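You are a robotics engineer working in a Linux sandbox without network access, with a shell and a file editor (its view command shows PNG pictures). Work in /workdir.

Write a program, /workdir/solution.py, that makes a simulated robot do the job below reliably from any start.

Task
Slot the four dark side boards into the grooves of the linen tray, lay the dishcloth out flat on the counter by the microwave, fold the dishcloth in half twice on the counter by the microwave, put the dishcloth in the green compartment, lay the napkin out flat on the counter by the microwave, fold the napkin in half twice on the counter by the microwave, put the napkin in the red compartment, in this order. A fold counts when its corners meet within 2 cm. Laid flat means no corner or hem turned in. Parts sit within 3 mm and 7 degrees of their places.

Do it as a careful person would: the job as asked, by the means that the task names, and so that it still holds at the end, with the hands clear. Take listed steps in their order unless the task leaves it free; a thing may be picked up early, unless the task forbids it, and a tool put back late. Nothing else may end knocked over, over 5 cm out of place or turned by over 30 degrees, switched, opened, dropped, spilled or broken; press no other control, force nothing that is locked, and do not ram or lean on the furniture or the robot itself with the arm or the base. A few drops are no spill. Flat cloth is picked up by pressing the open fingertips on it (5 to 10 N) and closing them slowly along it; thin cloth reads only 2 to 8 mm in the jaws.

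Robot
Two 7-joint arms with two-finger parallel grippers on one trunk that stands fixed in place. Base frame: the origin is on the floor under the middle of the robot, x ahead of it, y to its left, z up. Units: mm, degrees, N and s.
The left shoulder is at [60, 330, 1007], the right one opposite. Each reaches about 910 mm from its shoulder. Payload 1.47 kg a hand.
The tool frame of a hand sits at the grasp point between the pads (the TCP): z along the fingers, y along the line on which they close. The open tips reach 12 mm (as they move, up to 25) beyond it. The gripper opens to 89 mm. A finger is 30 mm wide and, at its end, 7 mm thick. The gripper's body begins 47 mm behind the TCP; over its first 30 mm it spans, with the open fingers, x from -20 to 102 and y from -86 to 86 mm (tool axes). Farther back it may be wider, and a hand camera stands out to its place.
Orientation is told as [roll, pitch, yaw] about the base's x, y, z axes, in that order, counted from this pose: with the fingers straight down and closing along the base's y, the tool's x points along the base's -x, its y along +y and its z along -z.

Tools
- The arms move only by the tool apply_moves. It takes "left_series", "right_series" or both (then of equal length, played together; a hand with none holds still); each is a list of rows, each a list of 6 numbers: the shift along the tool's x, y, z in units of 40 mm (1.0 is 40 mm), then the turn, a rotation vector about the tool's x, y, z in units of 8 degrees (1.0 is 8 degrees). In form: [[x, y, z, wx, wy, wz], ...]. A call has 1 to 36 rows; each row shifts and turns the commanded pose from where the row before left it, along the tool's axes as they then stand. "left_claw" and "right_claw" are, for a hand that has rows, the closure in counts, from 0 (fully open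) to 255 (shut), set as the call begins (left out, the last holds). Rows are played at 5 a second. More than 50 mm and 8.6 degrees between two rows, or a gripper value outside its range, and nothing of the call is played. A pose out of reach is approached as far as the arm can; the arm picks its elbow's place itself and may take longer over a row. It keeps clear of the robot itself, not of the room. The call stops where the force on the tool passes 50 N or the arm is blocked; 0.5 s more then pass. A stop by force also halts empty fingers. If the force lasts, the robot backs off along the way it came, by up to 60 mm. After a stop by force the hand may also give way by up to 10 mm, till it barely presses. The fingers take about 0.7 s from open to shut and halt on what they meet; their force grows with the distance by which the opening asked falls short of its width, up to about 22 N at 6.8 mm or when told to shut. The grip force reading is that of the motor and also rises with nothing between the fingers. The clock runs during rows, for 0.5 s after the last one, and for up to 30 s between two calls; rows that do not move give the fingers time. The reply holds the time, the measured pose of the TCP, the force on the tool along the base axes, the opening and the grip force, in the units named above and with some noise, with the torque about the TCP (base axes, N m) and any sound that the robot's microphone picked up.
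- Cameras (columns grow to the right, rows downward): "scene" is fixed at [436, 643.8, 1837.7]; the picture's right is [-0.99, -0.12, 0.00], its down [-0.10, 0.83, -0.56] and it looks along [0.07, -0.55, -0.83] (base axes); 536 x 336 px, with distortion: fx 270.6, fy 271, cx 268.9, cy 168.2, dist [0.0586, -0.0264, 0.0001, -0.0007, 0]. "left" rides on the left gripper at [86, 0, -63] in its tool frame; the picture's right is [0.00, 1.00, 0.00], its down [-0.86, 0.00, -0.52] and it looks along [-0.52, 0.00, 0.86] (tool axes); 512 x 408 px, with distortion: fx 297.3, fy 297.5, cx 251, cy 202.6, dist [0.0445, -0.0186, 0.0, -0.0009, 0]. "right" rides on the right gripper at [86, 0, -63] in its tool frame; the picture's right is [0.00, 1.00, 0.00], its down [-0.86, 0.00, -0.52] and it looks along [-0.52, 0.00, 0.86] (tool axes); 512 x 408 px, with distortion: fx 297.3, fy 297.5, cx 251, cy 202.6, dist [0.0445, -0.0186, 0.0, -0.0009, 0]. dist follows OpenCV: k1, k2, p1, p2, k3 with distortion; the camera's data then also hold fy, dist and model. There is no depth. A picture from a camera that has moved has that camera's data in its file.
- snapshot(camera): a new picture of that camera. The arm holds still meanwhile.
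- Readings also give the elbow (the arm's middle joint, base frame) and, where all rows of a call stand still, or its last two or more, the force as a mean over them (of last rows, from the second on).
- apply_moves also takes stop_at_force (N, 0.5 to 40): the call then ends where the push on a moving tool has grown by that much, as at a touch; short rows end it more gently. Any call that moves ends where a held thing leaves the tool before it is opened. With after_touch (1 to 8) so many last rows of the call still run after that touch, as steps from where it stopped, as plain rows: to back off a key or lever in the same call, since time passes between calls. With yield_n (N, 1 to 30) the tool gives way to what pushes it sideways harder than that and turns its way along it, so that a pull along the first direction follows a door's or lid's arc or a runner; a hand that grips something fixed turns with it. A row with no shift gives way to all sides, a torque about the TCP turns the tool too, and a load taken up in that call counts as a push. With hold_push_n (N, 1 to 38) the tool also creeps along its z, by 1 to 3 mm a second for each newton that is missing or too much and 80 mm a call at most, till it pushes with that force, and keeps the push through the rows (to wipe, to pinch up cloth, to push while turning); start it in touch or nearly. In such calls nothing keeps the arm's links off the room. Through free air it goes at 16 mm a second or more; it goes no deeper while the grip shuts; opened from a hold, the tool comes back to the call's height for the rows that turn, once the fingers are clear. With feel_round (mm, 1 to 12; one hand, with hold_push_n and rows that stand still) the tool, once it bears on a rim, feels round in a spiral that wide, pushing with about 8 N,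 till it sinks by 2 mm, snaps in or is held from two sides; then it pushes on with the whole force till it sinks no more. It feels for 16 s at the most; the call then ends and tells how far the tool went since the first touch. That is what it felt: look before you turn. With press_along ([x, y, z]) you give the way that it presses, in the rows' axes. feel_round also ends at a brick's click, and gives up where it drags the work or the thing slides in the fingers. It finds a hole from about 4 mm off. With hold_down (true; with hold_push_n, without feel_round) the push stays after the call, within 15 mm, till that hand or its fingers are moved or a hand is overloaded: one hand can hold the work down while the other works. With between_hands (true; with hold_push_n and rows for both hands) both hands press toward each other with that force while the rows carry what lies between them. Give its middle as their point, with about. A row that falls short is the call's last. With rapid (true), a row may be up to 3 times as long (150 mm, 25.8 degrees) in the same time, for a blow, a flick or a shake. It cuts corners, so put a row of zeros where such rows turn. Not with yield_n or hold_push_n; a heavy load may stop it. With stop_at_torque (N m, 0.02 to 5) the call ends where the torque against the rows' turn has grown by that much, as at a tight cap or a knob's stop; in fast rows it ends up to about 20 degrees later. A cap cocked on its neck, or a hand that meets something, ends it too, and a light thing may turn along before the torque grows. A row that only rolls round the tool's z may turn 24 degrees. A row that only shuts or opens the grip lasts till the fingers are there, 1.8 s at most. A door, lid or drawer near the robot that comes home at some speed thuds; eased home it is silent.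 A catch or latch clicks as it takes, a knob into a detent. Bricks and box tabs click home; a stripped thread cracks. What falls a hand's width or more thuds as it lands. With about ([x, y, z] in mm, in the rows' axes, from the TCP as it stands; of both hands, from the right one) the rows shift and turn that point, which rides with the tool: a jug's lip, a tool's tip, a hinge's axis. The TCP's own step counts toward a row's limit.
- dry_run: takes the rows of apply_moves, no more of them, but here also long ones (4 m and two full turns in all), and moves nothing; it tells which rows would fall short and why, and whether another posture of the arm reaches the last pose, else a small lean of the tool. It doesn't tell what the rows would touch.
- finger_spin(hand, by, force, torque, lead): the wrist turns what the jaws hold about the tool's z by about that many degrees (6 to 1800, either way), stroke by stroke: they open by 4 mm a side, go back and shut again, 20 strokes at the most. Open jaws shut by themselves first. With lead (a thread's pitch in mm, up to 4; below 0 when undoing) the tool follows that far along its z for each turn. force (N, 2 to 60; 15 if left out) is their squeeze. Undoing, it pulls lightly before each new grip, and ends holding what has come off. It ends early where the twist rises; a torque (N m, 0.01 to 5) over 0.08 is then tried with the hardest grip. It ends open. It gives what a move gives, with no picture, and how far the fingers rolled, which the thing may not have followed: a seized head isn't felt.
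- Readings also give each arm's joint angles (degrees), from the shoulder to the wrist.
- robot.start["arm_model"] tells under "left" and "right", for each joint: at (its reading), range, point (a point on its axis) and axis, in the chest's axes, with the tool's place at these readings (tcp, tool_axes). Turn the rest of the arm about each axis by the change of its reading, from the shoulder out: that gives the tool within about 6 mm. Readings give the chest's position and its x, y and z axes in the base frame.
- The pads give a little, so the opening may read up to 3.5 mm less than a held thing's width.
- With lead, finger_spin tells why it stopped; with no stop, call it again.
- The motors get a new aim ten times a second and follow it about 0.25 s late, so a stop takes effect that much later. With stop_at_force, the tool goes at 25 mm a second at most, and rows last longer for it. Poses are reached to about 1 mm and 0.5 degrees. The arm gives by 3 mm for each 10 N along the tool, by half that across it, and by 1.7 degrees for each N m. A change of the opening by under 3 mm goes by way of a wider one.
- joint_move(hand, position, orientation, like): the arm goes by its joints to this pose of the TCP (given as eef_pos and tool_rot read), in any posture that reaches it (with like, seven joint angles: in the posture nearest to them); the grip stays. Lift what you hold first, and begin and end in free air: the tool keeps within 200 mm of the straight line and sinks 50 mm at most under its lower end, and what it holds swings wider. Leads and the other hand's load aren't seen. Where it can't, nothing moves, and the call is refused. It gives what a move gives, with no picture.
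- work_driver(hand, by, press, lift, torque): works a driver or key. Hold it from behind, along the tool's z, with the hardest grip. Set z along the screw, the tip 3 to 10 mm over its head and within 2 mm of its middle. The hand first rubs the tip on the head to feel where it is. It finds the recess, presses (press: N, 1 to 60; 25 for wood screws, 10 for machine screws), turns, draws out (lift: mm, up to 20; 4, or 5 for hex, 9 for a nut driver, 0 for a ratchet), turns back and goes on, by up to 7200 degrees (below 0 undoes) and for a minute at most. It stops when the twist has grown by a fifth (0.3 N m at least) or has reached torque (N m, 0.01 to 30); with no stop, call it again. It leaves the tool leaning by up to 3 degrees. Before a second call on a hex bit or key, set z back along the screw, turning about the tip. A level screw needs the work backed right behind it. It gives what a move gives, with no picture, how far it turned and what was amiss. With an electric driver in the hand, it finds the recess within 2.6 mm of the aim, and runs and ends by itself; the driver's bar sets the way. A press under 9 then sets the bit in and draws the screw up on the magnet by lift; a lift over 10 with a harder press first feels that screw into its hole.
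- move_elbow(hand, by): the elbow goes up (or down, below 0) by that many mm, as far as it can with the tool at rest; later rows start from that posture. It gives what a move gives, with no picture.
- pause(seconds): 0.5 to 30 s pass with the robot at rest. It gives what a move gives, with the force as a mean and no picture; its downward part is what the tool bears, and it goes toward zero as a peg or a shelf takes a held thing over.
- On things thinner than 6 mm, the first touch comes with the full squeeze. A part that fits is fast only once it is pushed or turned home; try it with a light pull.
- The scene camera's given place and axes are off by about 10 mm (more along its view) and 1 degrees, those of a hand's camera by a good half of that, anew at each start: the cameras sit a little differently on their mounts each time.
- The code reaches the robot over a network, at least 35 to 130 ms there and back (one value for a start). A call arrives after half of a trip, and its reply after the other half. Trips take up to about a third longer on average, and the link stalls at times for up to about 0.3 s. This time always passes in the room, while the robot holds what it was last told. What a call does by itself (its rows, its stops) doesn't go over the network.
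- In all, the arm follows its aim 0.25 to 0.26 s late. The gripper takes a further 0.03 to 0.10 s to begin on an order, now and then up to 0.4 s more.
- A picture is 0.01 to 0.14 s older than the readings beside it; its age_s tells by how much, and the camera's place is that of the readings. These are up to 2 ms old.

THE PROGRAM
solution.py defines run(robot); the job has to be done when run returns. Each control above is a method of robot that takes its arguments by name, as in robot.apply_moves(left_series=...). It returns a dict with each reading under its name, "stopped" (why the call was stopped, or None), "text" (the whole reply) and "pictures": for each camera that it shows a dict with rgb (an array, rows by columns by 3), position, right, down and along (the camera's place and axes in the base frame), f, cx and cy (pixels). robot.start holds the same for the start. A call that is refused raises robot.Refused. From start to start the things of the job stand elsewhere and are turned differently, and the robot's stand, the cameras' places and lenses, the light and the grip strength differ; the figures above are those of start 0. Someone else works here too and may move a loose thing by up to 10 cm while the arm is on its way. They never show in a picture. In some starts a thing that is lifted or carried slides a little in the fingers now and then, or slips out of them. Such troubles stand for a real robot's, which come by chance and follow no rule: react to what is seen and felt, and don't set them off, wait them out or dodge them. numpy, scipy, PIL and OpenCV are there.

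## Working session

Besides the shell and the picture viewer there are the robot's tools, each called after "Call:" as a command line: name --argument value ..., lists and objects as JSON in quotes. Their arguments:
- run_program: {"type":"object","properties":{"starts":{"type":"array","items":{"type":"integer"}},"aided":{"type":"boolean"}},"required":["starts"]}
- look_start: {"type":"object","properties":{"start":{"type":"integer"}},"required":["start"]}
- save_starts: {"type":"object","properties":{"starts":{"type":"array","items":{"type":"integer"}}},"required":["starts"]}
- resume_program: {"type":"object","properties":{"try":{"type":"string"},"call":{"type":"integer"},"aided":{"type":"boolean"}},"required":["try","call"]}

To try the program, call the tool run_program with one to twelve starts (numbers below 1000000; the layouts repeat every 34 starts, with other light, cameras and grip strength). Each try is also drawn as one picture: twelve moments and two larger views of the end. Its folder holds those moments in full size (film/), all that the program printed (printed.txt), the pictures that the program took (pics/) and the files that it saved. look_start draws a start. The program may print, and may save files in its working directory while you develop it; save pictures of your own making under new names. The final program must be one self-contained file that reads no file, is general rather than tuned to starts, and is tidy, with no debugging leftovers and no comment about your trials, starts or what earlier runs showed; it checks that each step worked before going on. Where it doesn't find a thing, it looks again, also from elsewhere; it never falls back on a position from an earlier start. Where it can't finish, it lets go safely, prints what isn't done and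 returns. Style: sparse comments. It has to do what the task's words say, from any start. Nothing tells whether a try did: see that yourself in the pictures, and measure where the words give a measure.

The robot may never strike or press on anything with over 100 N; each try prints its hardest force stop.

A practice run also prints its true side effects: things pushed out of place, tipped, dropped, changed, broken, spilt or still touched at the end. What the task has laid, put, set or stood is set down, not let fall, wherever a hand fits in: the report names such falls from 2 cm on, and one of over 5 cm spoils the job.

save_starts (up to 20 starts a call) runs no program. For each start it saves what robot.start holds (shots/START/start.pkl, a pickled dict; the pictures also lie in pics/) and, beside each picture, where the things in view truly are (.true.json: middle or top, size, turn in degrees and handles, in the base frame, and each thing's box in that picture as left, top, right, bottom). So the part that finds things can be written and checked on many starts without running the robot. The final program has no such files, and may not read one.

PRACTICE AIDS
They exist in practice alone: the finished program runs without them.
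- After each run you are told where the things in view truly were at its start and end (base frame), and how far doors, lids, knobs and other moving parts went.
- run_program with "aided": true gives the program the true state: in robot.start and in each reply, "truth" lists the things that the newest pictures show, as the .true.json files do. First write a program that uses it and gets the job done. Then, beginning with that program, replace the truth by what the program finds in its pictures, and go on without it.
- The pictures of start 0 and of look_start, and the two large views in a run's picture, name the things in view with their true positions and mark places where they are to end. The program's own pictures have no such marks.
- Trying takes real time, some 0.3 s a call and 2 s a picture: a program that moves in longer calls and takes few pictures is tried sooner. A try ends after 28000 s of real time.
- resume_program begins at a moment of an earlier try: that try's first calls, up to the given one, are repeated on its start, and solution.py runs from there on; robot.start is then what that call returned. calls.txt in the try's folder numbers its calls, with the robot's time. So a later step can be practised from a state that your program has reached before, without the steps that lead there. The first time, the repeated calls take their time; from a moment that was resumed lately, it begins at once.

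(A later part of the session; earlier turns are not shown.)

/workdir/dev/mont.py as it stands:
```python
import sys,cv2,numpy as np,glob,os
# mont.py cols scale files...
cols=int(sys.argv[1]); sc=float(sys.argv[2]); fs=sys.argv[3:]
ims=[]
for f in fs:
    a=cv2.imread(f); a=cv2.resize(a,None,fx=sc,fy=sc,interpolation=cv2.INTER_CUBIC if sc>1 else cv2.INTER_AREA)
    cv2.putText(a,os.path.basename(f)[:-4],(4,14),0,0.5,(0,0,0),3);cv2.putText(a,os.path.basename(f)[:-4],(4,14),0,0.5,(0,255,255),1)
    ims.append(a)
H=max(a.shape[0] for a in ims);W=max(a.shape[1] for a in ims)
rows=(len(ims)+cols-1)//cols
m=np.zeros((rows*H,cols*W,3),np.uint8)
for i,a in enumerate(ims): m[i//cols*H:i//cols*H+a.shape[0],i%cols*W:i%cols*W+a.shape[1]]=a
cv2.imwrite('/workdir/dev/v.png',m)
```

```bash
cd /workdir && cat parts/g_boards.py && cat parts/c_boardsee.py && cat parts/d_clothsee.py
```

```text
class Joiner:
    """Moves the side boards from the rack into the tray's grooves with the right hand."""

    HAND = "right"
    LEAN, DIP, CARRY, GAPE, TOUCH = 20.0, 2.5, 72.0, 26.0, 27.7
    GRASP = np.array([6.0, 4.0])

    def __init__(self, place):
        self.place, self.arms = place, place.arms
        self.top = place.counter + BOARD_TOP
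        self.depth = TRAY_FLOOR + BOARD_HEIGHT - BOARD_TOP
        self.grasp = self.GRASP.copy()
        self.waiting, self.disturbed, self.source = [], False, None

    def holding(self, middle, yaw, rise=0.0, dip=0.0):
        """The hand's pose with the held board's top edge at middle, raised, and dipped at its near end."""
        ahead = self.grasp[0] - np.radians(dip) * (BOARD_HEIGHT + self.grasp[1])
        return pose(middle + ahead * heading(yaw), self.top + self.grasp[1] + rise, yaw - 180,
                    (self.LEAN + dip) * heading(yaw))

    def has_board(self):
        return 2 < self.arms.width(self.HAND) < 8

    def find_boards(self):
        arms, tray = self.arms, self.place.tray
        for spot in ((0, -290), (90, -330), (0, -420), (140, -150)):
            centre, views = tray.place(*spot), []
            for lean in (-10, 10):
                above = arms.viewpoint(self.HAND, np.r_[centre, self.top], 310, -180, (25, lean))
                arms.move({self.HAND: above}, grip=OPEN, rest=1)
                views.append(arms.look(self.HAND))
            boards = [(middle, yaw) for middle, yaw in standing_boards(views, centre, self.top)
                      if (np.abs(tray.local(middle)) > TRAY_HALF + 20).any()]
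            if boards:
                return sorted(boards, key=lambda board: np.linalg.norm(board[0] - tray.xy))
        raise Failure("no standing side board was found")

    def fetch(self):
        arms, hand = self.arms, self.HAND
        for attempt in range(8):
            self.grasp = self.GRASP.copy()
            self.waiting = self.waiting or self.find_boards()
            middle, yaw = self.waiting.pop(attempt // 2 % len(self.waiting))
            ahead = middle + 15 * heading(yaw)
            arms.move({hand: [self.holding(ahead, yaw, self.CARRY), self.holding(ahead, yaw, 36)]},
                      step=[80, 30], grip=self.GAPE, rest=1)
            rough = middle  #D
            middle = board_close_up(arms.look(hand), middle, yaw, self.top)
            log("closeup", None if middle is None else middle - rough)  #D
            if middle is not None and self.pick(middle, yaw):
                self.source = middle, yaw
                return
            arms.move({hand: shifted(arms.aim[hand], z=60)}, step=30, grip=self.GAPE)
            self.waiting = []
        raise Failure("a side board could not be picked up")

    def pick(self, middle, yaw, rise=0.0):
        arms, hand = self.arms, self.HAND
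        self.grasp = self.GRASP.copy()
        arms.move({hand: [self.holding(middle, yaw, rise + 29), self.holding(middle, yaw, rise)]}, step=5, stop_at_force=5)
        if arms.measured(hand)[2] < self.top + rise + 14:
            arms.grip([hand], 0)
            now = arms.measured(hand)
            self.grasp = np.array([(now[:2] - middle) @ heading(yaw), now[2] - self.top - rise])
            arms.move({hand: [shifted(arms.aim[hand], z=z) for z in (16, self.CARRY)]}, step=[6, 30])
        self.disturbed |= not self.has_board()
        return self.has_board()

    def line_up(self, groove):
        """Measure the groove and the held board in one picture, with the board's end clear of the tray."""
        arms, hand = self.arms, self.HAND
        for attempt in range(4):
            tray = self.place.tray
            middle, yaw = tray.place(*groove[:2]), tray.yaw + groove[2]
            beyond = tray.place(groove[0] + 30, groove[1])
            arms.move({hand: self.holding(beyond, yaw, self.CARRY)}, step=45, turn=14, rest=1)
            if not self.has_board():
                raise Mishap("the board slipped out")
            view = arms.look(hand)
            offset = self.place.tray_offset(view)
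            if attempt > 1 and (offset is None or np.linalg.norm(offset) < 6):
                offset = np.zeros(2) if offset is None else np.clip(offset, -1.4, 1.4)
            if offset is not None and np.linalg.norm(offset) < 2:
                now = arms.measured(hand)
                held = board_close_up(view, now[:2] - self.grasp[0] * heading(yaw), yaw, now[2] - self.grasp[1])
                log("offset", offset, "grasp", self.grasp, "inhand", None if held is None else np.array([heading(yaw), heading(yaw + 90)]) @ (now[:2] - held))  #D
                if held is not None:
                    self.grasp[0] = (now[:2] - held) @ heading(yaw)
                    offset += np.clip((now[:2] - held) @ heading(yaw + 90), -1, 1) * heading(yaw + 90)
                return middle + offset, yaw
            log("NOTE offset", offset)  #D
            self.place.relocate_tray(hand)
        raise Failure("the linen tray keeps moving")

    def regrip(self, groove):
        """Stand the board on the tray's floor, aslant over its groove, and take a fresh hold of it."""
        arms, hand = self.arms, self.HAND
        middle, yaw = self.line_up(groove)
        yaw += 2.5 * np.sign(groove[1])
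        self.grasp[1] = self.GRASP[1]
        standing = self.holding(middle, yaw, self.depth)
        arms.move({hand: shifted(standing, z=55)})
        arms.move({hand: standing}, step=5, stop_at_force=3)
        arms.grip([hand], 10)
        arms.move({hand: standing}, step=3, stop_at_force=8)
        arms.grip([hand], 0)
        self.grasp[1] += arms.measured(hand)[2] - standing[2]
        say(arms, hand, "regripped")  #D
        arms.move({hand: shifted(standing, z=self.CARRY - self.depth)}, step=20)

    def slot(self, middle, yaw):
        """Dip the near corner into the groove, slide it to the groove's end, and lower the rest."""
        arms, hand = self.arms, self.HAND
        drop = np.radians(self.DIP) * (BOARD_LENGTH / 2 + self.grasp[0])

        def dipped(along, aside, corner_height):
            return self.holding(middle + along * heading(yaw) + aside * heading(yaw + 90), yaw,
                                self.depth + drop + corner_height, self.DIP)

        arms.move({hand: dipped(3, 0, 22)}, step=25)
        for aside in (0, 0.8, -0.8, 1.6, -1.6):
            corner = middle + (3 - BOARD_LENGTH / 2) * heading(yaw) + aside * heading(yaw + 90)
            arms.sync([hand])
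            if arms.move({hand: [dipped(3, aside, 6), dipped(3, aside, 2)]}, step=[5, 4], stop_at_force=3):
                raise Mishap("the board has slid in the fingers")
            arms.settle(hand, dipped(3, aside, 2), np.r_[corner, self.place.tray.z + 2], 0.45)
            arms.aim[hand] = dipped(3, aside, 2 + arms.measured(hand)[2] - dipped(3, aside, 2)[2])
            arms.move({hand: dipped(3, aside, -4.5)}, step=2, stop_at_force=2.5)
            say(arms, hand, "corner %s" % (arms.measured(hand) - dipped(3, 0, 0)).round(1))  #D
            if arms.measured(hand)[2] < dipped(3, aside, -1.4)[2]:
                break
        else:
            raise Mishap("the groove was not felt")
        for along in (-1.5, -3):
            arms.move({hand: dipped(along, aside, -4.5)}, step=2)
            say(arms, hand, "slid %s" % (arms.measured(hand) - dipped(0, 0, 0)).round(1))  #D
            level = self.holding(middle + (along + 1) * heading(yaw) + aside * heading(yaw + 90), yaw)
            arms.move({hand: [dipped(along, aside, -9.3), shifted(level, z=1.5), shifted(level, z=-3)]},
                      step=2, turn=1, stop_at_force=6)
            say(arms, hand, "down %s" % (arms.measured(hand) - level).round(1))  #D
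            if arms.measured(hand)[2] < level[2] + 4:
                break
        if not self.has_board():
            raise Mishap("the board slipped out")

    def press_home(self, middle, yaw):
        """Let go, and press on the top edge to feel that the board is home; else pick it up again."""
        arms, hand = self.arms, self.HAND
        arms.grip([hand], 18)
        home = pose(middle, self.top + self.TOUCH, yaw - 180, self.LEAN * heading(yaw))
        over = shifted(home, z=14)
        arms.move({hand: [shifted(arms.aim[hand], z=34), over]}, step=20)
        arms.move({hand: [over, over, shifted(home, z=-8)]}, step=3, grip=0, stop_at_force=4)
        proud = arms.measured(hand)[2] - home[2]
        say(arms, hand, "pressed %.1f" % proud)  #D
        arms.move({hand: shifted(over, z=14)})
        if proud > 2.2:
            arms.grip([hand], self.GAPE)
            self.pick(middle, yaw, proud)
        if not -3 < proud <= 2.2:
            raise Mishap("the board is not home")

    def fit(self, groove):
        for attempt in range(6):
            try:
                if not self.has_board():
                    self.fetch()
                if attempt or self.disturbed:
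                    self.regrip(groove)
                middle, yaw = self.line_up(groove)
                self.slot(middle, yaw)
                return self.press_home(middle, yaw)
            except Mishap as mishap:
                log("MISHAP", mishap)  #D
                self.disturbed |= not self.has_board()
                clear = self.arms.measured(self.HAND)
                clear[2] = self.top + self.CARRY + 10
                self.arms.move({self.HAND: clear}, step=20)
        raise Failure("a side board would not go into its groove")

    def recover(self):
        """Put a board that is still held back where it stood."""
        arms, hand = self.arms, self.HAND
        if self.source and self.has_board():
            arms.move({hand: self.holding(*self.source, self.CARRY)}, step=45, turn=14)
            arms.move({hand: self.holding(*self.source)}, step=5, stop_at_force=4)
        arms.grip([hand], self.GAPE)
        arms.move({hand: shifted(arms.aim[hand], z=80)}, step=30)

    def work(self):
        for groove in GROOVES:
            self.fit(groove)
            self.place.relocate_tray(self.HAND)


def level_grid(centre, yaw, along, across):
    """Level places, rows running along the heading yaw and columns to its left."""
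    return centre + along[:, None, None] * heading(yaw) + across[None, :, None] * heading(yaw + 90)


def dark_wood(view):
    red, blue = view.tints()
    return (red > 0.25) & (red < 0.72) & (red + 0.55 * blue > 0.11) & (blue < -0.08)


def standing_boards(views, centre, z):
    """Top edges of boards: narrow brown stripes that all the views put at the same place at height z."""
    span = np.arange(-260.0, 260.0)
    tops = [(view, view.rgb[..., 0] * dark_wood(view).astype(np.float32)) for view in views]
    shade = np.min([view.sample(top, level_grid(centre, 0, span, span), z) for view, top in tops], axis=0)
    hits = []
    for yaw in np.arange(-90, 90, 1.0):
        taps = (level_grid(-span[0], yaw, span, span)[..., ::-1]).astype(np.float32)
        turned = cv2.blur(cv2.remap(shade, taps, None, cv2.INTER_LINEAR), (3, 1))
        flank = np.maximum(np.roll(turned, 6, 1), np.roll(turned, -6, 1))
        score = cv2.blur(np.clip((turned - flank) / (0.4 * turned + 12), 0, 1), (5, int(BOARD_LENGTH) - 1))
        peaks = np.argwhere((score > 0.45) & (score == cv2.dilate(score, np.ones((61, 15)))))
        hits += [(score[i, j], centre + span[i] * heading(yaw) + span[j] * heading(yaw + 90), yaw) for i, j in peaks]
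    boards = []
    for score, middle, yaw in sorted(hits, key=lambda hit: -hit[0]):
        apart = (abs((middle - other) @ heading(turn + 90)) > 10 or np.linalg.norm(middle - other) > 120 for other, turn in boards)
        if score > 0.75 * max(hit[0] for hit in hits) and all(apart):
            boards.append((middle, yaw))
            log("  board", float(score), middle, yaw)  #D
    return boards


def board_close_up(view, middle, yaw, z):
    """Refine a top edge's middle from the half that lies under the camera; None if it isn't there."""
    across, light = np.arange(-12, 12.1, 0.25), np.log(view.rgb.astype(np.float32) + 20)
    half = int(BOARD_THICK / 2 / 0.25)
    stations, offsets = np.array([35.0, 53.0, 71.0]), []
    brown = dark_wood(view).astype(np.float32)
    for station in stations:
        grid = level_grid(middle, yaw, station + np.arange(-9, 9, 0.5), across)
        slope = ndimage.gaussian_filter1d(view.sample(light, grid, z).mean(0), 1.5, axis=0, order=1)
        edge = np.sqrt(np.linalg.norm(slope, axis=1))
        share = ndimage.uniform_filter1d(view.sample(brown, grid, z).mean(0), 2 * half - 6)
        offsets.append(across[np.argmax(np.roll(edge, half) * np.roll(edge, -half) * share * (np.abs(across) < 9))])
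    middle = middle + np.median(offsets) * heading(yaw + 90)
    spine = view.sample(brown, level_grid(middle, yaw, np.arange(30.0, 65.0), np.zeros(1)), z)
    if np.diff(np.sort(offsets)).min() > 1 or spine.mean() < 0.8:
        return None
    along = np.arange(-30, 25, 0.25)
    strip = view.sample(light, level_grid(middle, yaw, BOARD_LENGTH / 2 + along, np.arange(-1.5, 1.6, 0.5)), z)
    strip = ndimage.gaussian_filter1d(strip.mean(1), 1.5, axis=0)
    tint = strip[:, [0, 2]] - strip[:, [1]]
    beyond = np.linalg.norm(tint - np.median(tint[:40], axis=0), axis=1) > 0.13
    change = np.argmax(ndimage.binary_opening(beyond, np.ones(4)))
    if change < 20:
        return None
    edge = np.linalg.norm(np.gradient(strip, axis=0), axis=1)
    return middle + along[change - 8 + np.argmax(edge[change - 8:change + 3])] * heading(yaw)


def disc(radius):
    return cv2.getStructuringElement(cv2.MORPH_ELLIPSE, (2 * radius + 1, 2 * radius + 1))


def cross(a, b):
    return a[..., 0] * b[..., 1] - a[..., 1] * b[..., 0]


def bounding_corner(points, out, aside):
    """Where the outermost hems meet at the corner that lies toward out and aside."""
    near = points[np.linalg.norm(points - points[np.argmax(points @ (out + aside / 2))], axis=1) < 22]
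    return (near @ out).max() * out + (near @ aside).max() * aside


class Corner:
    """A point of a cloth's outline, with the hems that leave it and how much it looks like a true corner."""

    def __init__(self, outline, index, whiteness):
        self.index = index
        lines, self.runs = [], []
        for way in (1, -1):
            hem = outline[(index + way * np.arange(5, 400)) % len(outline)]
            middle = hem[:22].mean(0)
            along = np.linalg.svd(hem[:22] - middle)[2][0]
            along *= np.sign(along @ (middle - outline[index]))
            stray = np.abs(cross(along, hem - middle)) - 0.1 * np.arange(len(hem))
            lines.append((middle, along))
            self.runs.append(5 + np.argmax(stray > 1.5))
        (a, self.ahead), (b, self.behind) = lines
        self.angle = (bearing(self.behind) - bearing(self.ahead)) % 360
        self.inward = heading(bearing(self.ahead) + self.angle / 2)
        slant = cross(self.ahead, self.behind)
        self.xy = a + self.ahead * cross(b - a, self.behind) / slant if slant > 0.5 else outline[index]
        self.score = self.likeness(outline, whiteness(self.xy))

    def likeness(self, outline, whiteness):
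        """The odds that it is one of the cloth's own corners: square, sharp, far out, and with little of the stripes."""
        x, y = np.mgrid[-24:51, -24:51]
        local = Frame(*self.xy, 0, bearing(self.inward) - 45).local(outline)
        inside = cv2.fillPoly(np.zeros(x.shape, np.uint8), [np.rint(local + 24).astype(np.int32)], 1)
        misfit = (inside != (np.minimum(x, y) >= 0))[np.hypot(x, y) < 50].mean()
        blunt = min(np.linalg.norm(local, axis=1).min(), 8)
        return expit(2.8 - 0.7 * np.log(misfit + 0.01) - self.angle / 26 - 0.42 * blunt
                     + np.linalg.norm(local.mean(0)) / 68 - 2 * np.sqrt(whiteness))

    def hems(self, sense):
        """The way of its hem that runs counter-clockwise (sense 1) or clockwise, and the way from that hem inward."""
        along = bearing(self.inward) - sense * np.clip(self.angle / 2, 25, 45)
        return heading(along), heading(along + 90 * sense)


class Outline:
    """A cloth's silhouette on the counter, counter-clockwise in steps of about a millimetre."""

    def __init__(self, points, whole, stripes):
        self.points, self.whole, self.stripes = points, whole, stripes
        self.polygon = points.astype(np.float32)
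        moments = cv2.moments(self.polygon)
        self.area = moments["m00"]
        self.centre = np.array([moments["m10"], moments["m01"]]) / self.area
        ahead, behind = np.roll(points, -16, 0) - points, np.roll(points, 16, 0) - points
        angle = (bearing(behind.T) - bearing(ahead.T)) % 360
        tips = np.flatnonzero((angle < 150) & (angle == ndimage.minimum_filter1d(angle, 25, mode="wrap")))
        self.corners = sorted((Corner(points, i, self.whiteness) for i in tips), key=lambda corner: -corner.score)

    def whiteness(self, xy):
        """The stripes' share in a corner at xy, compared with their share in the whole."""
        return (np.linalg.norm(self.stripes - xy, axis=1) < 45).sum() / 1400 / (len(self.stripes) / self.area + 0.01)

    def hem(self, first, second):
        """How much the outline from one corner to the next looks like one whole side of the cloth."""
        count = (second.index - first.index) % len(self.points)
        steps = np.diff(np.roll(self.points, -first.index, 0)[5:max(count - 5, 40):12], axis=0)
        kink = np.abs(nearest(np.diff(bearing(steps.T)), 0)).max()
        return np.exp(-((count - CLOTH_SIDE + 14) / 30) ** 2 - (kink / 60) ** 4)

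    def adjacent(self, first, second):
        """How likely two corners are to share a side: the circle on a diagonal would hold the whole cloth."""
        squares = sum(((self.points - corner.xy) ** 2).sum(1) for corner in (first, second))
        if squares.max() > 2 * CLOTH_SIDE ** 2:
            return 1.0
        spans = [np.linalg.norm(third.xy - corner.xy) for corner in (first, second)
                 for third in self.corners if third.score > 0.3 and third not in (first, second)]
        return np.interp(max(spans) / np.linalg.norm(first.xy - second.xy), (0.9, 1.1), (0.12, 0.8)) if spans else 0.45

    def frame(self):
        """The corners of the smallest rectangle around it, counter-clockwise."""
        box = cv2.boxPoints(cv2.minAreaRect(self.polygon)).astype(float)
        return box[np.argsort(bearing((box - self.centre).T))]

    def tips(self, body=(1, 0)):
        """The outermost point toward each corner of its frame, beginning with the side opposite body."""
        box = self.frame()
        box = np.roll(box, -np.argmin((box + np.roll(box, -1, 0)) @ body), 0)
        ways = [unit(box[i] - box[i - 1]) + unit(box[i] - box[i - 3]) for i in range(4)]
        return np.array([self.points[np.argmax(self.points @ way)] for way in ways])

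    def end(self, body):
        """The left and the right corner of the side opposite body."""
        tips = self.tips(body)
        way = unit(tips[2] + tips[3] - tips[0] - tips[1])
        return [bounding_corner(self.points, -way, heading(bearing(way) + turn)) for turn in (90, -90)]

    def full_corners(self):
        """Where the corners would be if each side ran on as straight as its middle."""
        tips, lines = self.tips(), []
        for a, b in zip(np.roll(tips, 1, 0), tips):
            middle = self.points[np.linalg.norm(self.points - self.nearest((a + b) / 2), axis=1) < 75]
            lines.append((middle.mean(0), np.linalg.svd(middle - middle.mean(0), full_matrices=False)[2][0]))
        return [a + u * cross(b - a, v) / cross(u, v) for (a, u), (b, v) in zip(lines, lines[1:] + lines[:1])]

    def square(self, side, slack):
        """Whether it is the open cloth, with no corner or hem drawn in by more than slack."""
        tips = self.tips()
        diagonals = np.linalg.norm(tips[:2] - tips[2:], axis=1) / np.sqrt(2)
        if min(np.sqrt(self.area), *diagonals + 8, self.shortest_side() + 11) < side - 8 - slack:
            return False
        dent = max(cv2.pointPolygonTest(tips.astype(np.float32), tuple(point), True) for point in self.points)
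        if slack > 20: log("  flat?", round(np.sqrt(self.area)), diagonals.round(), "dent", round(dent), [round(-self.depth(c)) for c in self.full_corners()])  #D
        return dent < 8 + slack and min(map(self.depth, self.full_corners())) > -slack

    def shortest_side(self):
        tips = self.tips()
        return np.linalg.norm(tips - np.roll(tips, 1, 0), axis=1).min()

    def fullness(self):
        return self.area / np.prod(cv2.minAreaRect(self.polygon)[1])

    def oblong(self, width, length):
        """Whether it is about that rectangle, of whose length some may hang out of sight."""
        sides = cv2.minAreaRect(self.polygon)[1]
        if self.fullness() > 0.8: log("  folded?", np.round(sides), self.fullness())  #D
        return self.fullness() > 0.85 and any(abs(a - width) < 25 and -50 < b - length < 25 for a, b in (sides, sides[::-1]))

    def nearest(self, xy):
        return self.points[np.argmin(np.linalg.norm(self.points - xy, axis=1))]

    def depth(self, xy):
        return cv2.pointPolygonTest(self.polygon, (float(xy[0]), float(xy[1])), True)


def cloth_dye(view, colour):
    """Positive where the picture has the cloth's colour."""
    red, blue = view.tints()
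    dye = np.minimum(-0.2 - red, -0.08 - blue) if colour == "green" else np.minimum(red - 0.5, blue + 0.3)
    dye[view.rgb.max(2) < 30] = -1
    return dye


def cloth_outlines(view, colour, grid, z):
    """Patches of the cloth's colour with its white stripes filled in, the largest first."""
    dyed = (view.sample(cloth_dye(view, colour), grid, z, -1) > 0).astype(np.uint8)
    mask = cv2.morphologyEx(cv2.morphologyEx(dyed, cv2.MORPH_OPEN, disc(1)), cv2.MORPH_CLOSE, disc(9))
    stripes = grid[cv2.erode(mask, disc(3)) > dyed]
    outlines = []
    for contour in cv2.findContours(mask, cv2.RETR_EXTERNAL, cv2.CHAIN_APPROX_NONE)[0]:
        if cv2.contourArea(contour) < 2000:
            continue
        points = ndimage.gaussian_filter1d(grid[contour[:, 0, 1], contour[:, 0, 0]], 1, axis=0, mode="wrap")
        if cross(points, np.roll(points, -1, 0)).sum() < 0:
            points = points[::-1]
        walked = np.r_[0, np.cumsum(np.linalg.norm(np.diff(points, axis=0), axis=1))]
        points = np.array([np.interp(np.arange(walked[-1]), walked, axis) for axis in points.T]).T
        pixels = view.project(np.c_[points, np.full(len(points), z)])
        whole = (pixels > 3).all() and (pixels < np.array(view.rgb.shape[1::-1]) - 4).all()
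        outlines.append(Outline(points, whole, stripes))
    return sorted(outlines, key=lambda outline: -outline.area)
```

```bash
cd /workdir && cat dev/knots2.py; cat dev/mk.sh; cat dev/t_all.py; ls dev; ls -d */ | head; ls tries 2>/dev/null | tail -30
```

```text
import sys; sys.path.insert(0,'/workdir/dev'); import pickle,numpy as np,cv2,sol as S
from scipy import ndimage
R=[]
for name,k,C,g in pickle.load(open('/tmp/knots.pkl','rb')):
    T=k['tray']; G=S.level_grid(T['xy'],T['yaw'],np.arange(-75.,545),np.arange(-255.,285)); v=S.View(k['picture'],k['mount'],C)
    o=S.cloth_outlines(v,k['colour'],G,T['z']+2)[0]; P=ndimage.gaussian_filter1d(o.points,2,axis=0,mode='wrap')
    ch=np.roll(P,-22,0)-np.roll(P,22,0); notch=(S.cross(ch,P-np.roll(P,22,0))/np.linalg.norm(ch,axis=1)).max()
    L=v.sample(v.rgb[...,int(k['colour']=='green')].astype(np.float32),G,T['z']+2); F=S.Frame(*T['xy'],0,T['yaw'])
    m=cv2.fillPoly(np.zeros(L.shape,np.uint8),[np.rint(F.local(o.points)+[75,255]).astype(np.int32)[:,::-1]],1); m=cv2.erode(m,S.disc(4))>0
    B=cv2.morphologyEx(cv2.GaussianBlur(L,(0,0),1.5),cv2.MORPH_OPEN,S.disc(8)); bg=cv2.GaussianBlur(B*m,(0,0),22)/(cv2.GaussianBlur(m.astype(np.float32),(0,0),22)+1e-6)
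    R.append((round(float(notch),1),round(float((B/(bg+1e-3))[m].min()),2),name,k['colour'][0],k['truth']['lies_open'],int(k['truth']['top_z']),*g))
print(len(R),np.percentile([r[0] for r in R],(50,75,90)),np.percentile([r[1] for r in R],(10,25,50)))
for r in sorted(R)[::-1][:10]: print(*r)
print()
for r in sorted(R,key=lambda r:r[1])[:14]: print(*r)
print()
for r in R:
    if len(r)>7 and (r[6]=='-' or r[7]=='-' or int(r[6].split('/')[-1])>14 or int(r[7].split('/')[-1])>19) and r[2]>'056': print(*r)
#!/bin/bash
# mk.sh tailfile
cd /workdir; cat parts/[a-y]_*.py dev/dbg.py > dev/sol.py; cat dev/sol.py "$1" > solution.py; python3 -m py_compile solution.py
def trial(robot):
    w=Workplace(robot); a=w.arms; w.survey()
    _pickle.dump((a.mount,vars(w.tray)),open('cal.pkl','wb')); j=Joiner(w)
    try: j.work()
    except Failure as f: log('FAIL boards',f); j.recover()
    say(a,'right','BOARDS')
    for colour in ('green','red'):
        c=Linen(w,colour); see=c.see
        def see2():
            if a.reading['clock']>800: raise Failure('time')
            return see()
        c.see=see2; c.work(); final(c)
base0.py
base1.py
cal.sh
colour.py
cr.py
crop.py
curl.py
cz.py
dbg.py
droop.py
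ed.py
f1.py
f2.py
fin.py
final.sh
fk.py
fl.py
flats.py
flatstat.py
fs.py
h_linen_old.py
hs.py
i_linen_037.py
i_linen_mid.py
irons.py
keep043
keep045
keep049
keep051
keep052
keep053
keep061
knots.py
knots2.py
lay.py
lg.sh
lib.py
mk.sh
mkset.py
mock.py
mont.py
pairs.py
pin.py
pk.py
plan.py
pol.py
pu.py
raw.py
res.sh
sc.py
scenes0.png
scenes1.png
scenes2.png
seq.py
show.sh
sides.py
sol.py
sp.py
spr.py
st.py
story.py
strip.py
strips.py
stw.py
sum.sh
summ.py
t_all.py
t_b1.py
t_b2.py
t_b3.py
t_b4.py
t_b5.py
t_boards.py
t_cloth.py
t_e1.py
t_e10.py
t_e11.py
t_e12.py
t_e13.py
t_e14.py
t_e15.py
t_e16.py
t_e17.py
t_e18.py
t_e19.py
t_e2.py
t_e20.py
t_e21.py
t_e22.py
t_e23.py
t_e24.py
t_e3.py
t_e4.py
t_e5.py
t_e6.py
t_e7.py
t_e8.py
t_e9.py
t_k1.py
tiles.py
v.png
var.sh
__pycache__/
dev/
parts/
pics/
runs/
shots/
start0/
```

```bash
cd /workdir && ls runs | tail -30 | tr '\n' ' '; echo; cut -c1-200 runs/066_start310/printed.txt | tail -32; ls runs/066_start310 runs/066_start310/pics | tr '\n' ' '; cut -c1-220 runs/066_start310/calls.txt | tail -32 | head -16
```

```text
064_start118 064_start122 064_start123 064_start129 064_start132 064_start135 066_start307 066_start309 066_start310 066_start311 066_start313 066_start315 066_start317 066_start318 066_start320 066_start322 066_start336 066_start339 067_start15 067_start2 067_start22 067_start26 067_start34 067_start35 067_start37 067_start39 067_start48 067_start56 067_start67 067_start7 
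runs/066_start310: cal.pkl calls.txt film film.png k001.pkl k002.pkl k003.pkl k004.pkl k005.pkl k006.pkl k007.pkl k008.pkl k009.pkl k010.pkl k011.pkl k012.pkl k013.pkl k014.pkl k015.pkl k016.pkl k017.pkl k018.pkl k019.pkl k020.pkl k021.pkl k022.pkl k023.pkl k024.pkl k025.pkl k026.pkl k027.pkl k028.pkl k029.pkl k030.pkl k031.pkl k032.pkl k033.pkl k034.pkl k035.pkl k036.pkl log.txt pics printed.txt solution.py tile01.jpg tile02.jpg tile03.jpg tile04.jpg tile05.jpg tile06.jpg tile07.jpg tile08.jpg tile09.jpg tile10.jpg tile11.jpg tile12.jpg tile13.jpg tile14.jpg tile15.jpg tile16.jpg tile17.jpg tile18.jpg tile19.jpg tile20.jpg w01.jpg w02.jpg w03.jpg w04.jpg w05.jpg w06.jpg w07.jpg w08.jpg w09.jpg w10.jpg w11.jpg w12.jpg w13.jpg w14.jpg w15.jpg w16.jpg  runs/066_start310/pics: 000_left.json 000_left.png 000_right.json 000_right.png 000_scene.json 000_scene.png 004_left.json 004_left.png 006_left.json 006_left.png 008_left.json 008_left.png 011_left.json 011_left.png 013_left.json 013_left.png 015_left.json 015_left.png 019_right.json 019_right.png 021_right.json 021_right.png 024_right.json 024_right.png 026_right.json 026_right.png 028_right.json 028_right.png 030_right.json 030_right.png 033_right.json 033_right.png 035_right.json 035_right.png 038_right.json 038_right.png 044_right.json 044_right.png 062_right.json 062_right.png 065_right.json 065_right.png 071_right.json 071_right.png 086_right.json 086_right.png 089_right.json 089_right.png 096_right.json 096_right.png 098_right.json 098_right.png 101_right.json 101_right.png 107_right.json 107_right.png 116_right.json 116_right.png 130_right.json 130_right.png 132_right.json 132_right.png 134_right.json 134_right.png 136_right.json 136_right.png 139_right.json 139_right.png 141_right.json 141_right.png 145_right.json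 145_right.png 147_right.json 147_right.png 149_right.json 149_right.png 151_right.json 151_right.png 154_right.json 154_right.png 157_right.json 157_right.png 159_right.json 159_right.png 161_right.json 161_right.png 164_right.json 164_right.png 166_right.json 166_right.png 169_right.json 169_right.png 172_right.json 172_right.png 174_right.json 174_right.png 177_right.json 177_right.png 179_right.json 179_right.png 182_right.json 182_right.png 184_right.json 184_right.png 186_right.json 186_right.png 189_right.json 189_right.png 191_right.json 191_right.png 194_right.json 194_right.png 197_right.json 197_right.png 199_right.json 199_right.png 201_right.json 201_right.png 203_right.json 203_right.png 206_right.json 206_right.png 209_right.json 209_right.png 211_right.json 211_right.png 214_right.json 214_right.png 220_left.json 220_left.png 222_left.json 222_left.png 236_left.json 236_left.png 255_left.json 255_left.png 277_left.json 277_left.png 299_left.json 299_left.png 317_left.json 317_left.png 325_left.json 325_left.png 332_left.json 332_left.png 340_left.json 340_left.png 342_left.json 342_left.png 343_left.json 343_left.png 347_left.json 347_left.png 349_left.json 349_left.png 356_left.json 356_left.png 358_right.json 358_right.png 365_left.json 365_left.png 373_left.json 373_left.png 375_left.json 375_left.png 376_left.json 376_left.png 381_left.json 381_left.png 387_left.json 387_left.png 391_left.json 391_left.png 393_left.json 393_left.png 395_left.json 395_left.png 409_left.json 409_left.png 428_left.json 428_left.png 448_left.json 448_left.png 470_left.json 470_left.png 487_left.json 487_left.png 496_left.json 496_left.png 502_left.json 502_left.png 510_left.json 510_left.png 512_left.json 512_left.png 513_left.json 513_left.png 517_left.json 517_left.png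 519_left.json 519_left.png 526_left.json 526_left.png 528_right.json 528_right.png 534_left.json 534_left.png 543_left.json 543_left.png 545_left.json 545_left.png 546_left.json 546_left.png 550_left.json 550_left.png 556_left.json 556_left.png 472 729.1 s apply_moves
473 731.4 s joint_move
474 731.5 s snapshot
475 733.7 s apply_moves
476 733.8 s snapshot
477 735.9 s apply_moves
478 737.3 s apply_moves
479 739.7 s apply_moves
480 740.5 s apply_moves
481 742.1 s apply_moves
482 742.2 s snapshot
483 746.2 s apply_moves
484 748.0 s apply_moves
485 750.2 s apply_moves
486 751.4 s apply_moves
487 752.4 s apply_moves
```

```bash
cd /workdir && cat dev/dbg.py | cut -c1-260
```

```text
import time as _time, pickle as _pickle
_T0=_time.time(); _S={'tiles':[],'calls':0}
def log(*a):
    with open('log.txt','a') as f: f.write(' '.join(str(np.round(x,1).tolist()) if isinstance(x,np.ndarray) else (f'{x:.2f}' if isinstance(x,float) else str(x)) for x in a)+'\n')
def say(a,h,tag=''):
    l=a.reading
    log(tag,h[0],'t',l['clock'],'rt',round(_time.time()-_T0),a.measured(h),'F',l[h+'_force'],'w',l[h+'_grip_width'],l[h+'_gripper_force'],'q',[round(x) for x in l[h+'_joint angles']])
def which(robot):
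    p=robot.start['pictures']['scene']['position'][0]
    T={0:436,1:427.6,2:1085.6,4:776.3,6:1123.1,9:685.9,16:1131.3,21:944.0,24:1114.7,26:1128.9,27:476.8,31:317.7}
    return min(T,key=lambda k:abs(T[k]-p))
def run(robot):
    import traceback
    try: trial(robot)
    except Exception: log(traceback.format_exc()[-600:])
def dbg_look(a,cam):
    r=a.robot.snapshot(camera=cam); v=View(r['pictures'][cam],a.mount[cam],a.cast[cam]); _S['view']=v; _S['truth']=r.get('truth',[]); _S['t']=r.get('clock',a.reading['clock'])
    return v
def true_cloth(colour):
    for t in _S['truth']:
        if t['name']==('dishcloth' if colour=='green' else 'napkin'): return t
def gaps(t):
    c=np.array(t['own_corners']); d=np.linalg.norm(c[:,None]-c,axis=2)
    if d.max()<90: return 'GAP4 %d'%d.max()
    s=np.sort(d[np.triu_indices(4,1)])
    return 'GAP2 %d %d'%(s[0],s[1]) if s[1]<70 and s[2]>200 else ''
def tile(c,outs,marks=(),grid=None,z=2):
    g=(c.grid if grid is None else grid)[::-1,::-1]; v=_S['view']; im=v.sample(v.rgb,g,c.place.counter+z).copy()
    e0=g[1,0]-g[0,0]; e1=g[0,1]-g[0,0]
    px=lambda p:(int(round((p[:2]-g[0,0])@e1/(e1@e1))),int(round((p[:2]-g[0,0])@e0/(e0@e0))))
    for q in outs:
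        for k in q.corners[:5]:
            if k.score>0.03: cv2.line(im,px(k.xy),px(k.xy+20*k.inward),(0,255,255),2); cv2.putText(im,'%d'%(100*k.score),px(k.xy-14*k.inward),0,0.6,(0,0,255),2)
    t=true_cloth(c.colour)
    for k in (t['own_corners'] if t else []): cv2.circle(im,px(np.array(k)),4,(255,255,0),-1)
    for m in marks: cv2.drawMarker(im,px(np.array(m)),(255,0,255),0,14,2)
    _S['tiles'].append(im); _S['px']=px; flush()
def flush(): cv2.imwrite('tile%02d.jpg'%len(_S['tiles']),_S['tiles'][-1][...,::-1])
def note(c,o):
    _S['colour']=c.colour; _S['c']=c
    t=true_cloth(c.colour); tile(c,[o]); keep(c,'see',o.points)
    log('see#%d'%len(_S['tiles']),'t',_S['t'],round(o.area),*((np.array(t['own_corners']).astype(int).tolist(),t['lies_open'],int(t['top_z']),gaps(t)) if t else ()))
def did(name,worth,details):
    log('  do',name,float(worth),[getattr(d,'xy',np.array(d)).round().tolist() for d in details])
    im=_S['tiles'][-1]
    cv2.putText(im,name+' '+' '.join(str(int(d)) for d in details if np.isscalar(d)),(5,25),0,0.9,(255,0,255),2)
    for d in details:
        if hasattr(d,'xy'): cv2.circle(im,_S['px'](d.xy),14,(255,0,255),2)
    flush()
def mid(c,h,p,gap):
    t=true_cloth(c.colour)
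    log('  mid',h[0],p.round(),np.round(gap),[[int(x) for x in k] for k in t['own_corners'] if np.linalg.norm(k[:2]-p)<60] if t else '')
def final(c):
    w=c.place; a=w.arms; T=w.tray
    tile(c,[],grid=level_grid(T.mark(c.colour),T.yaw,np.arange(-150,150,.5),np.arange(-125,125,.5)),z=20); t=true_cloth(c.colour); keep(c,'final')
    if t: log('final#%d'%len(_S['tiles']),'t',_S['t'],(np.array(t['centre'][:2])-T.mark(c.colour)).round(),np.array(t['own_corners']).astype(int).tolist(),t['lies_open'],int(t['top_z']),gaps(t))
def peek(c,tag):
    if not _S.get('peek'): return
    c.arms.look('left'); t=true_cloth(c.colour); log(' ',tag,t and np.array(t['own_corners']).astype(int).tolist(),[(c.arms.width(h),c.arms.force(h).round().tolist()) for h in HANDS])
def keep(c,kind,extra=None):
    v=_S['view']; _S['kept']=_S.get('kept',0)+1
    _pickle.dump(dict(kind=kind,tile=len(_S['tiles']),colour=c.colour,folds=c.folds,picture=v.picture,mount=c.arms.mount['left'],tray=vars(c.table),truth=true_cloth(c.colour),extra=extra,aim=c.arms.aim),open('k%03d.pkl'%_S['kept'],'wb'))
def judge(c,o):
    t=true_cloth(c.colour); k=np.array(t['own_corners']); d=np.linalg.norm(k[:,None]-k,axis=2); s=np.sort(d[np.triu_indices(4,1)])
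    if c.folds or len(c.areas)>=_S.get('most',8): return True
    return t['lies_open']>=0.95 and s[0]>268 and max(o.depth(p) for p in k)<5 and k[:,2].max()<925
def lifted(c,behind):
    t=true_cloth(c.colour); keep(c,'lift',behind); log('  lifted',behind,t and np.array(t['own_corners']).astype(int).tolist(),[c.arms.width(h) for h in HANDS])
def watch(f,tag):
    a=f.arms
    if tag not in('shut','laid','lifted','slid') and not _S.get('watch'): return
    v=a.look('left'); _S['w']=_S.get('w',0)+1; im=v.rgb[...,::-1].copy(); cv2.putText(im,tag,(5,45),0,0.8,(255,0,255),2); cv2.imwrite('w%02d.jpg'%_S['w'],im)
    t=true_cloth(_S['colour']); log('  w',tag,t and np.array(t['own_corners']).astype(int).tolist(),[a.width(h) for h in HANDS],[a.force(h).round().astype(int).tolist() for h in HANDS],[round(float(np.linalg.norm(a.measured(h)-a.aim[h]))) for h in HANDS]); kee
```

```bash
cd /workdir && grep -n "" runs/066_start310/log.txt | sed -n 26,52p | cut -c1-190; sed -n 68,100p runs/066_start310/calls.txt | tr '\n' ';'; echo; grep -h "left the tool" runs/0[4-6]*/log.txt | awk '$2<230' | cut -c1-120 | head -40; python3 dev/mont.py 3 0.8 runs/066_start310/pics/{089,101,107,134,136,139}_right.png
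```

```text
26:offset [-0.3, 0.1] grasp [4.5, 5.2] inhand [5.0, 0.8]
27:regripped r t 121.90 rt 209 [506.3, 48.1, 984.2, -177.4, 20.1, 0.8] F [-0.3, -0.8, 0.3] w 5.90 26.90 q [59, 11, -16, 106, -14, 49, 49]
28:offset [-0.3, 0.1] grasp [5.0, 4.3] inhand [6.5, 0.5]
29:corner [-0.4 -0.3 -4.1  0.1 -0.  -0.2] r t 128.30 rt 219 [507.2, 48.0, 984.3, -180.0, 22.5, -0.2] F [0.4, -0.9, -0.5] w 5.90 28.00 q [59, 11, -15, 107, -18, 48, 55]
30:slid [-1.6  0.  -3.5  0.1  0.1 -0.1] r t 129.50 rt 222 [503.0, 48.3, 984.9, -180.0, 22.6, -0.1] F [1.4, -0.7, 0.5] w 5.90 27.20 q [59, 10, -15, 108, -18, 48, 56]
31:down [ 0.   0.1  0.1  0.1  0.2 -0.1] r t 131.90 rt 226 [506.7, 48.4, 973.3, -180.0, 20.2, -0.1] F [-0.7, -0.5, 2.9] w 5.90 27.10 q [58, 12, -14, 106, -15, 48, 53]
32:pressed 0.4 r t 138.00 rt 233 [499.8, 48.4, 997.0, -180.0, 20.2, -0.1] F [-1.2, -0.9, 1.4] w 0.00 22.60 q [58, 10, -14, 105, -15, 52, 53]
33:tray [501.9, -146.3] 0.10
34:  board 0.61 [615.4, -283.3] -90.00
35:  board 0.69 [597.5, -227.1] -90.00
36:  board 0.66 [630.5, -293.1] -90.00
37:  board 0.55 [666.7, -232.4] 83.00
38:closeup None
39:  board 0.62 [615.7, -306.3] 89.00
40:  board 0.48 [618.4, -181.2] 88.00
41:  board 0.68 [599.0, -217.2] 89.00
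42:  board 0.66 [630.3, -294.4] -89.00
43:closeup None
44:  board 0.60 [615.7, -306.3] 89.00
45:  board 0.46 [616.9, -179.3] 89.00
46:  board 0.69 [597.5, -223.1] -90.00
47:  board 0.62 [632.5, -218.4] 88.00
48:closeup None
49:  board 0.63 [615.4, -283.3] -90.00
50:  board 0.48 [460.4, -587.3] 0.00
51:closeup None
52:  board 0.62 [615.7, -305.3] 89.00
68 86.0 s apply_moves;69 86.8 s apply_moves;70 89.4 s apply_moves;71 89.5 s snapshot;72 91.7 s apply_moves;73 91.8 s snapshot;74 94.4 s apply_moves;75 95.6 s apply_moves;76 97.2 s apply_moves;77 98.2 s apply_moves;78 99.9 s apply_moves;79 100.0 s snapshot;80 101.2 s apply_moves;81 101.3 s snapshot;82 105.6 s apply_moves;83 105.7 s snapshot;84 108.4 s apply_moves;85 109.6 s apply_moves;86 111.2 s apply_moves;87 114.6 s apply_moves;88 114.7 s snapshot;89 115.5 s apply_moves;90 118.5 s apply_moves;91 119.5 s apply_moves;92 120.7 s apply_moves;93 121.9 s apply_moves;94 123.3 s apply_moves;95 124.3 s apply_moves;96 124.4 s snapshot;97 125.5 s apply_moves;98 127.1 s apply_moves;99 128.3 s apply_moves;100 129.5 s apply_moves;
STOP 190.20 stopped in row 7 (left hand): the held thing left the tool; the commanded pose is now the measured one
STOP 103.70 stopped in row 3 (left hand): the held thing left the tool; the commanded pose is now the measured one
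STOP 217.00 stopped in row 3 (left hand): the held thing left the tool; the commanded pose is now the measured one
STOP 31.30 stopped in row 1 (left hand): the held thing left the tool; the commanded pose is now the measured one
STOP 102.80 stopped in row 6 (right hand): the held thing left the tool; the commanded pose is now the measured one
STOP 227.20 stopped in row 15 (right hand): the held thing left the tool; the commanded pose is now the measured one
STOP 188.80 stopped in row 1 (left hand): the held thing left the tool; the commanded pose is now the measured one
STOP 167.40 stopped in row 3 (left hand): the held thing left the tool; the commanded pose is now the measured one
STOP 178.80 stopped in row 3 (left hand): the held thing left the tool; the commanded pose is now the measured one
STOP 185.10 stopped in row 3 (left hand): the held thing left the tool; the commanded pose is now the measured one
STOP 75.10 stopped in row 3 (left hand): the held thing left the tool; the commanded pose is now the measured one
STOP 82.00 stopped in row 3 (left hand): the held thing left the tool; the commanded pose is now the measured one
STOP 163.60 stopped in row 3 (left hand): the held thing left the tool; the commanded pose is now the measured one
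STOP 200.00 stopped in row 3 (left hand): the held thing left the tool; the commanded pose is now the measured one
STOP 186.20 stopped in row 3 (left hand): the held thing left the tool; the commanded pose is now the measured one
STOP 82.10 stopped in row 3 (left hand): the held thing left the tool; the commanded pose is now the measured one
STOP 107.50 stopped in row 3 (left hand): the held thing left the tool; the commanded pose is now the measured one
STOP 208.40 stopped in row 1 (right hand): the held thing left the tool; the commanded pose is now the measured one
STOP 38.10 stopped in row 4 (left hand): the held thing left the tool; the commanded pose is now the measured one
```

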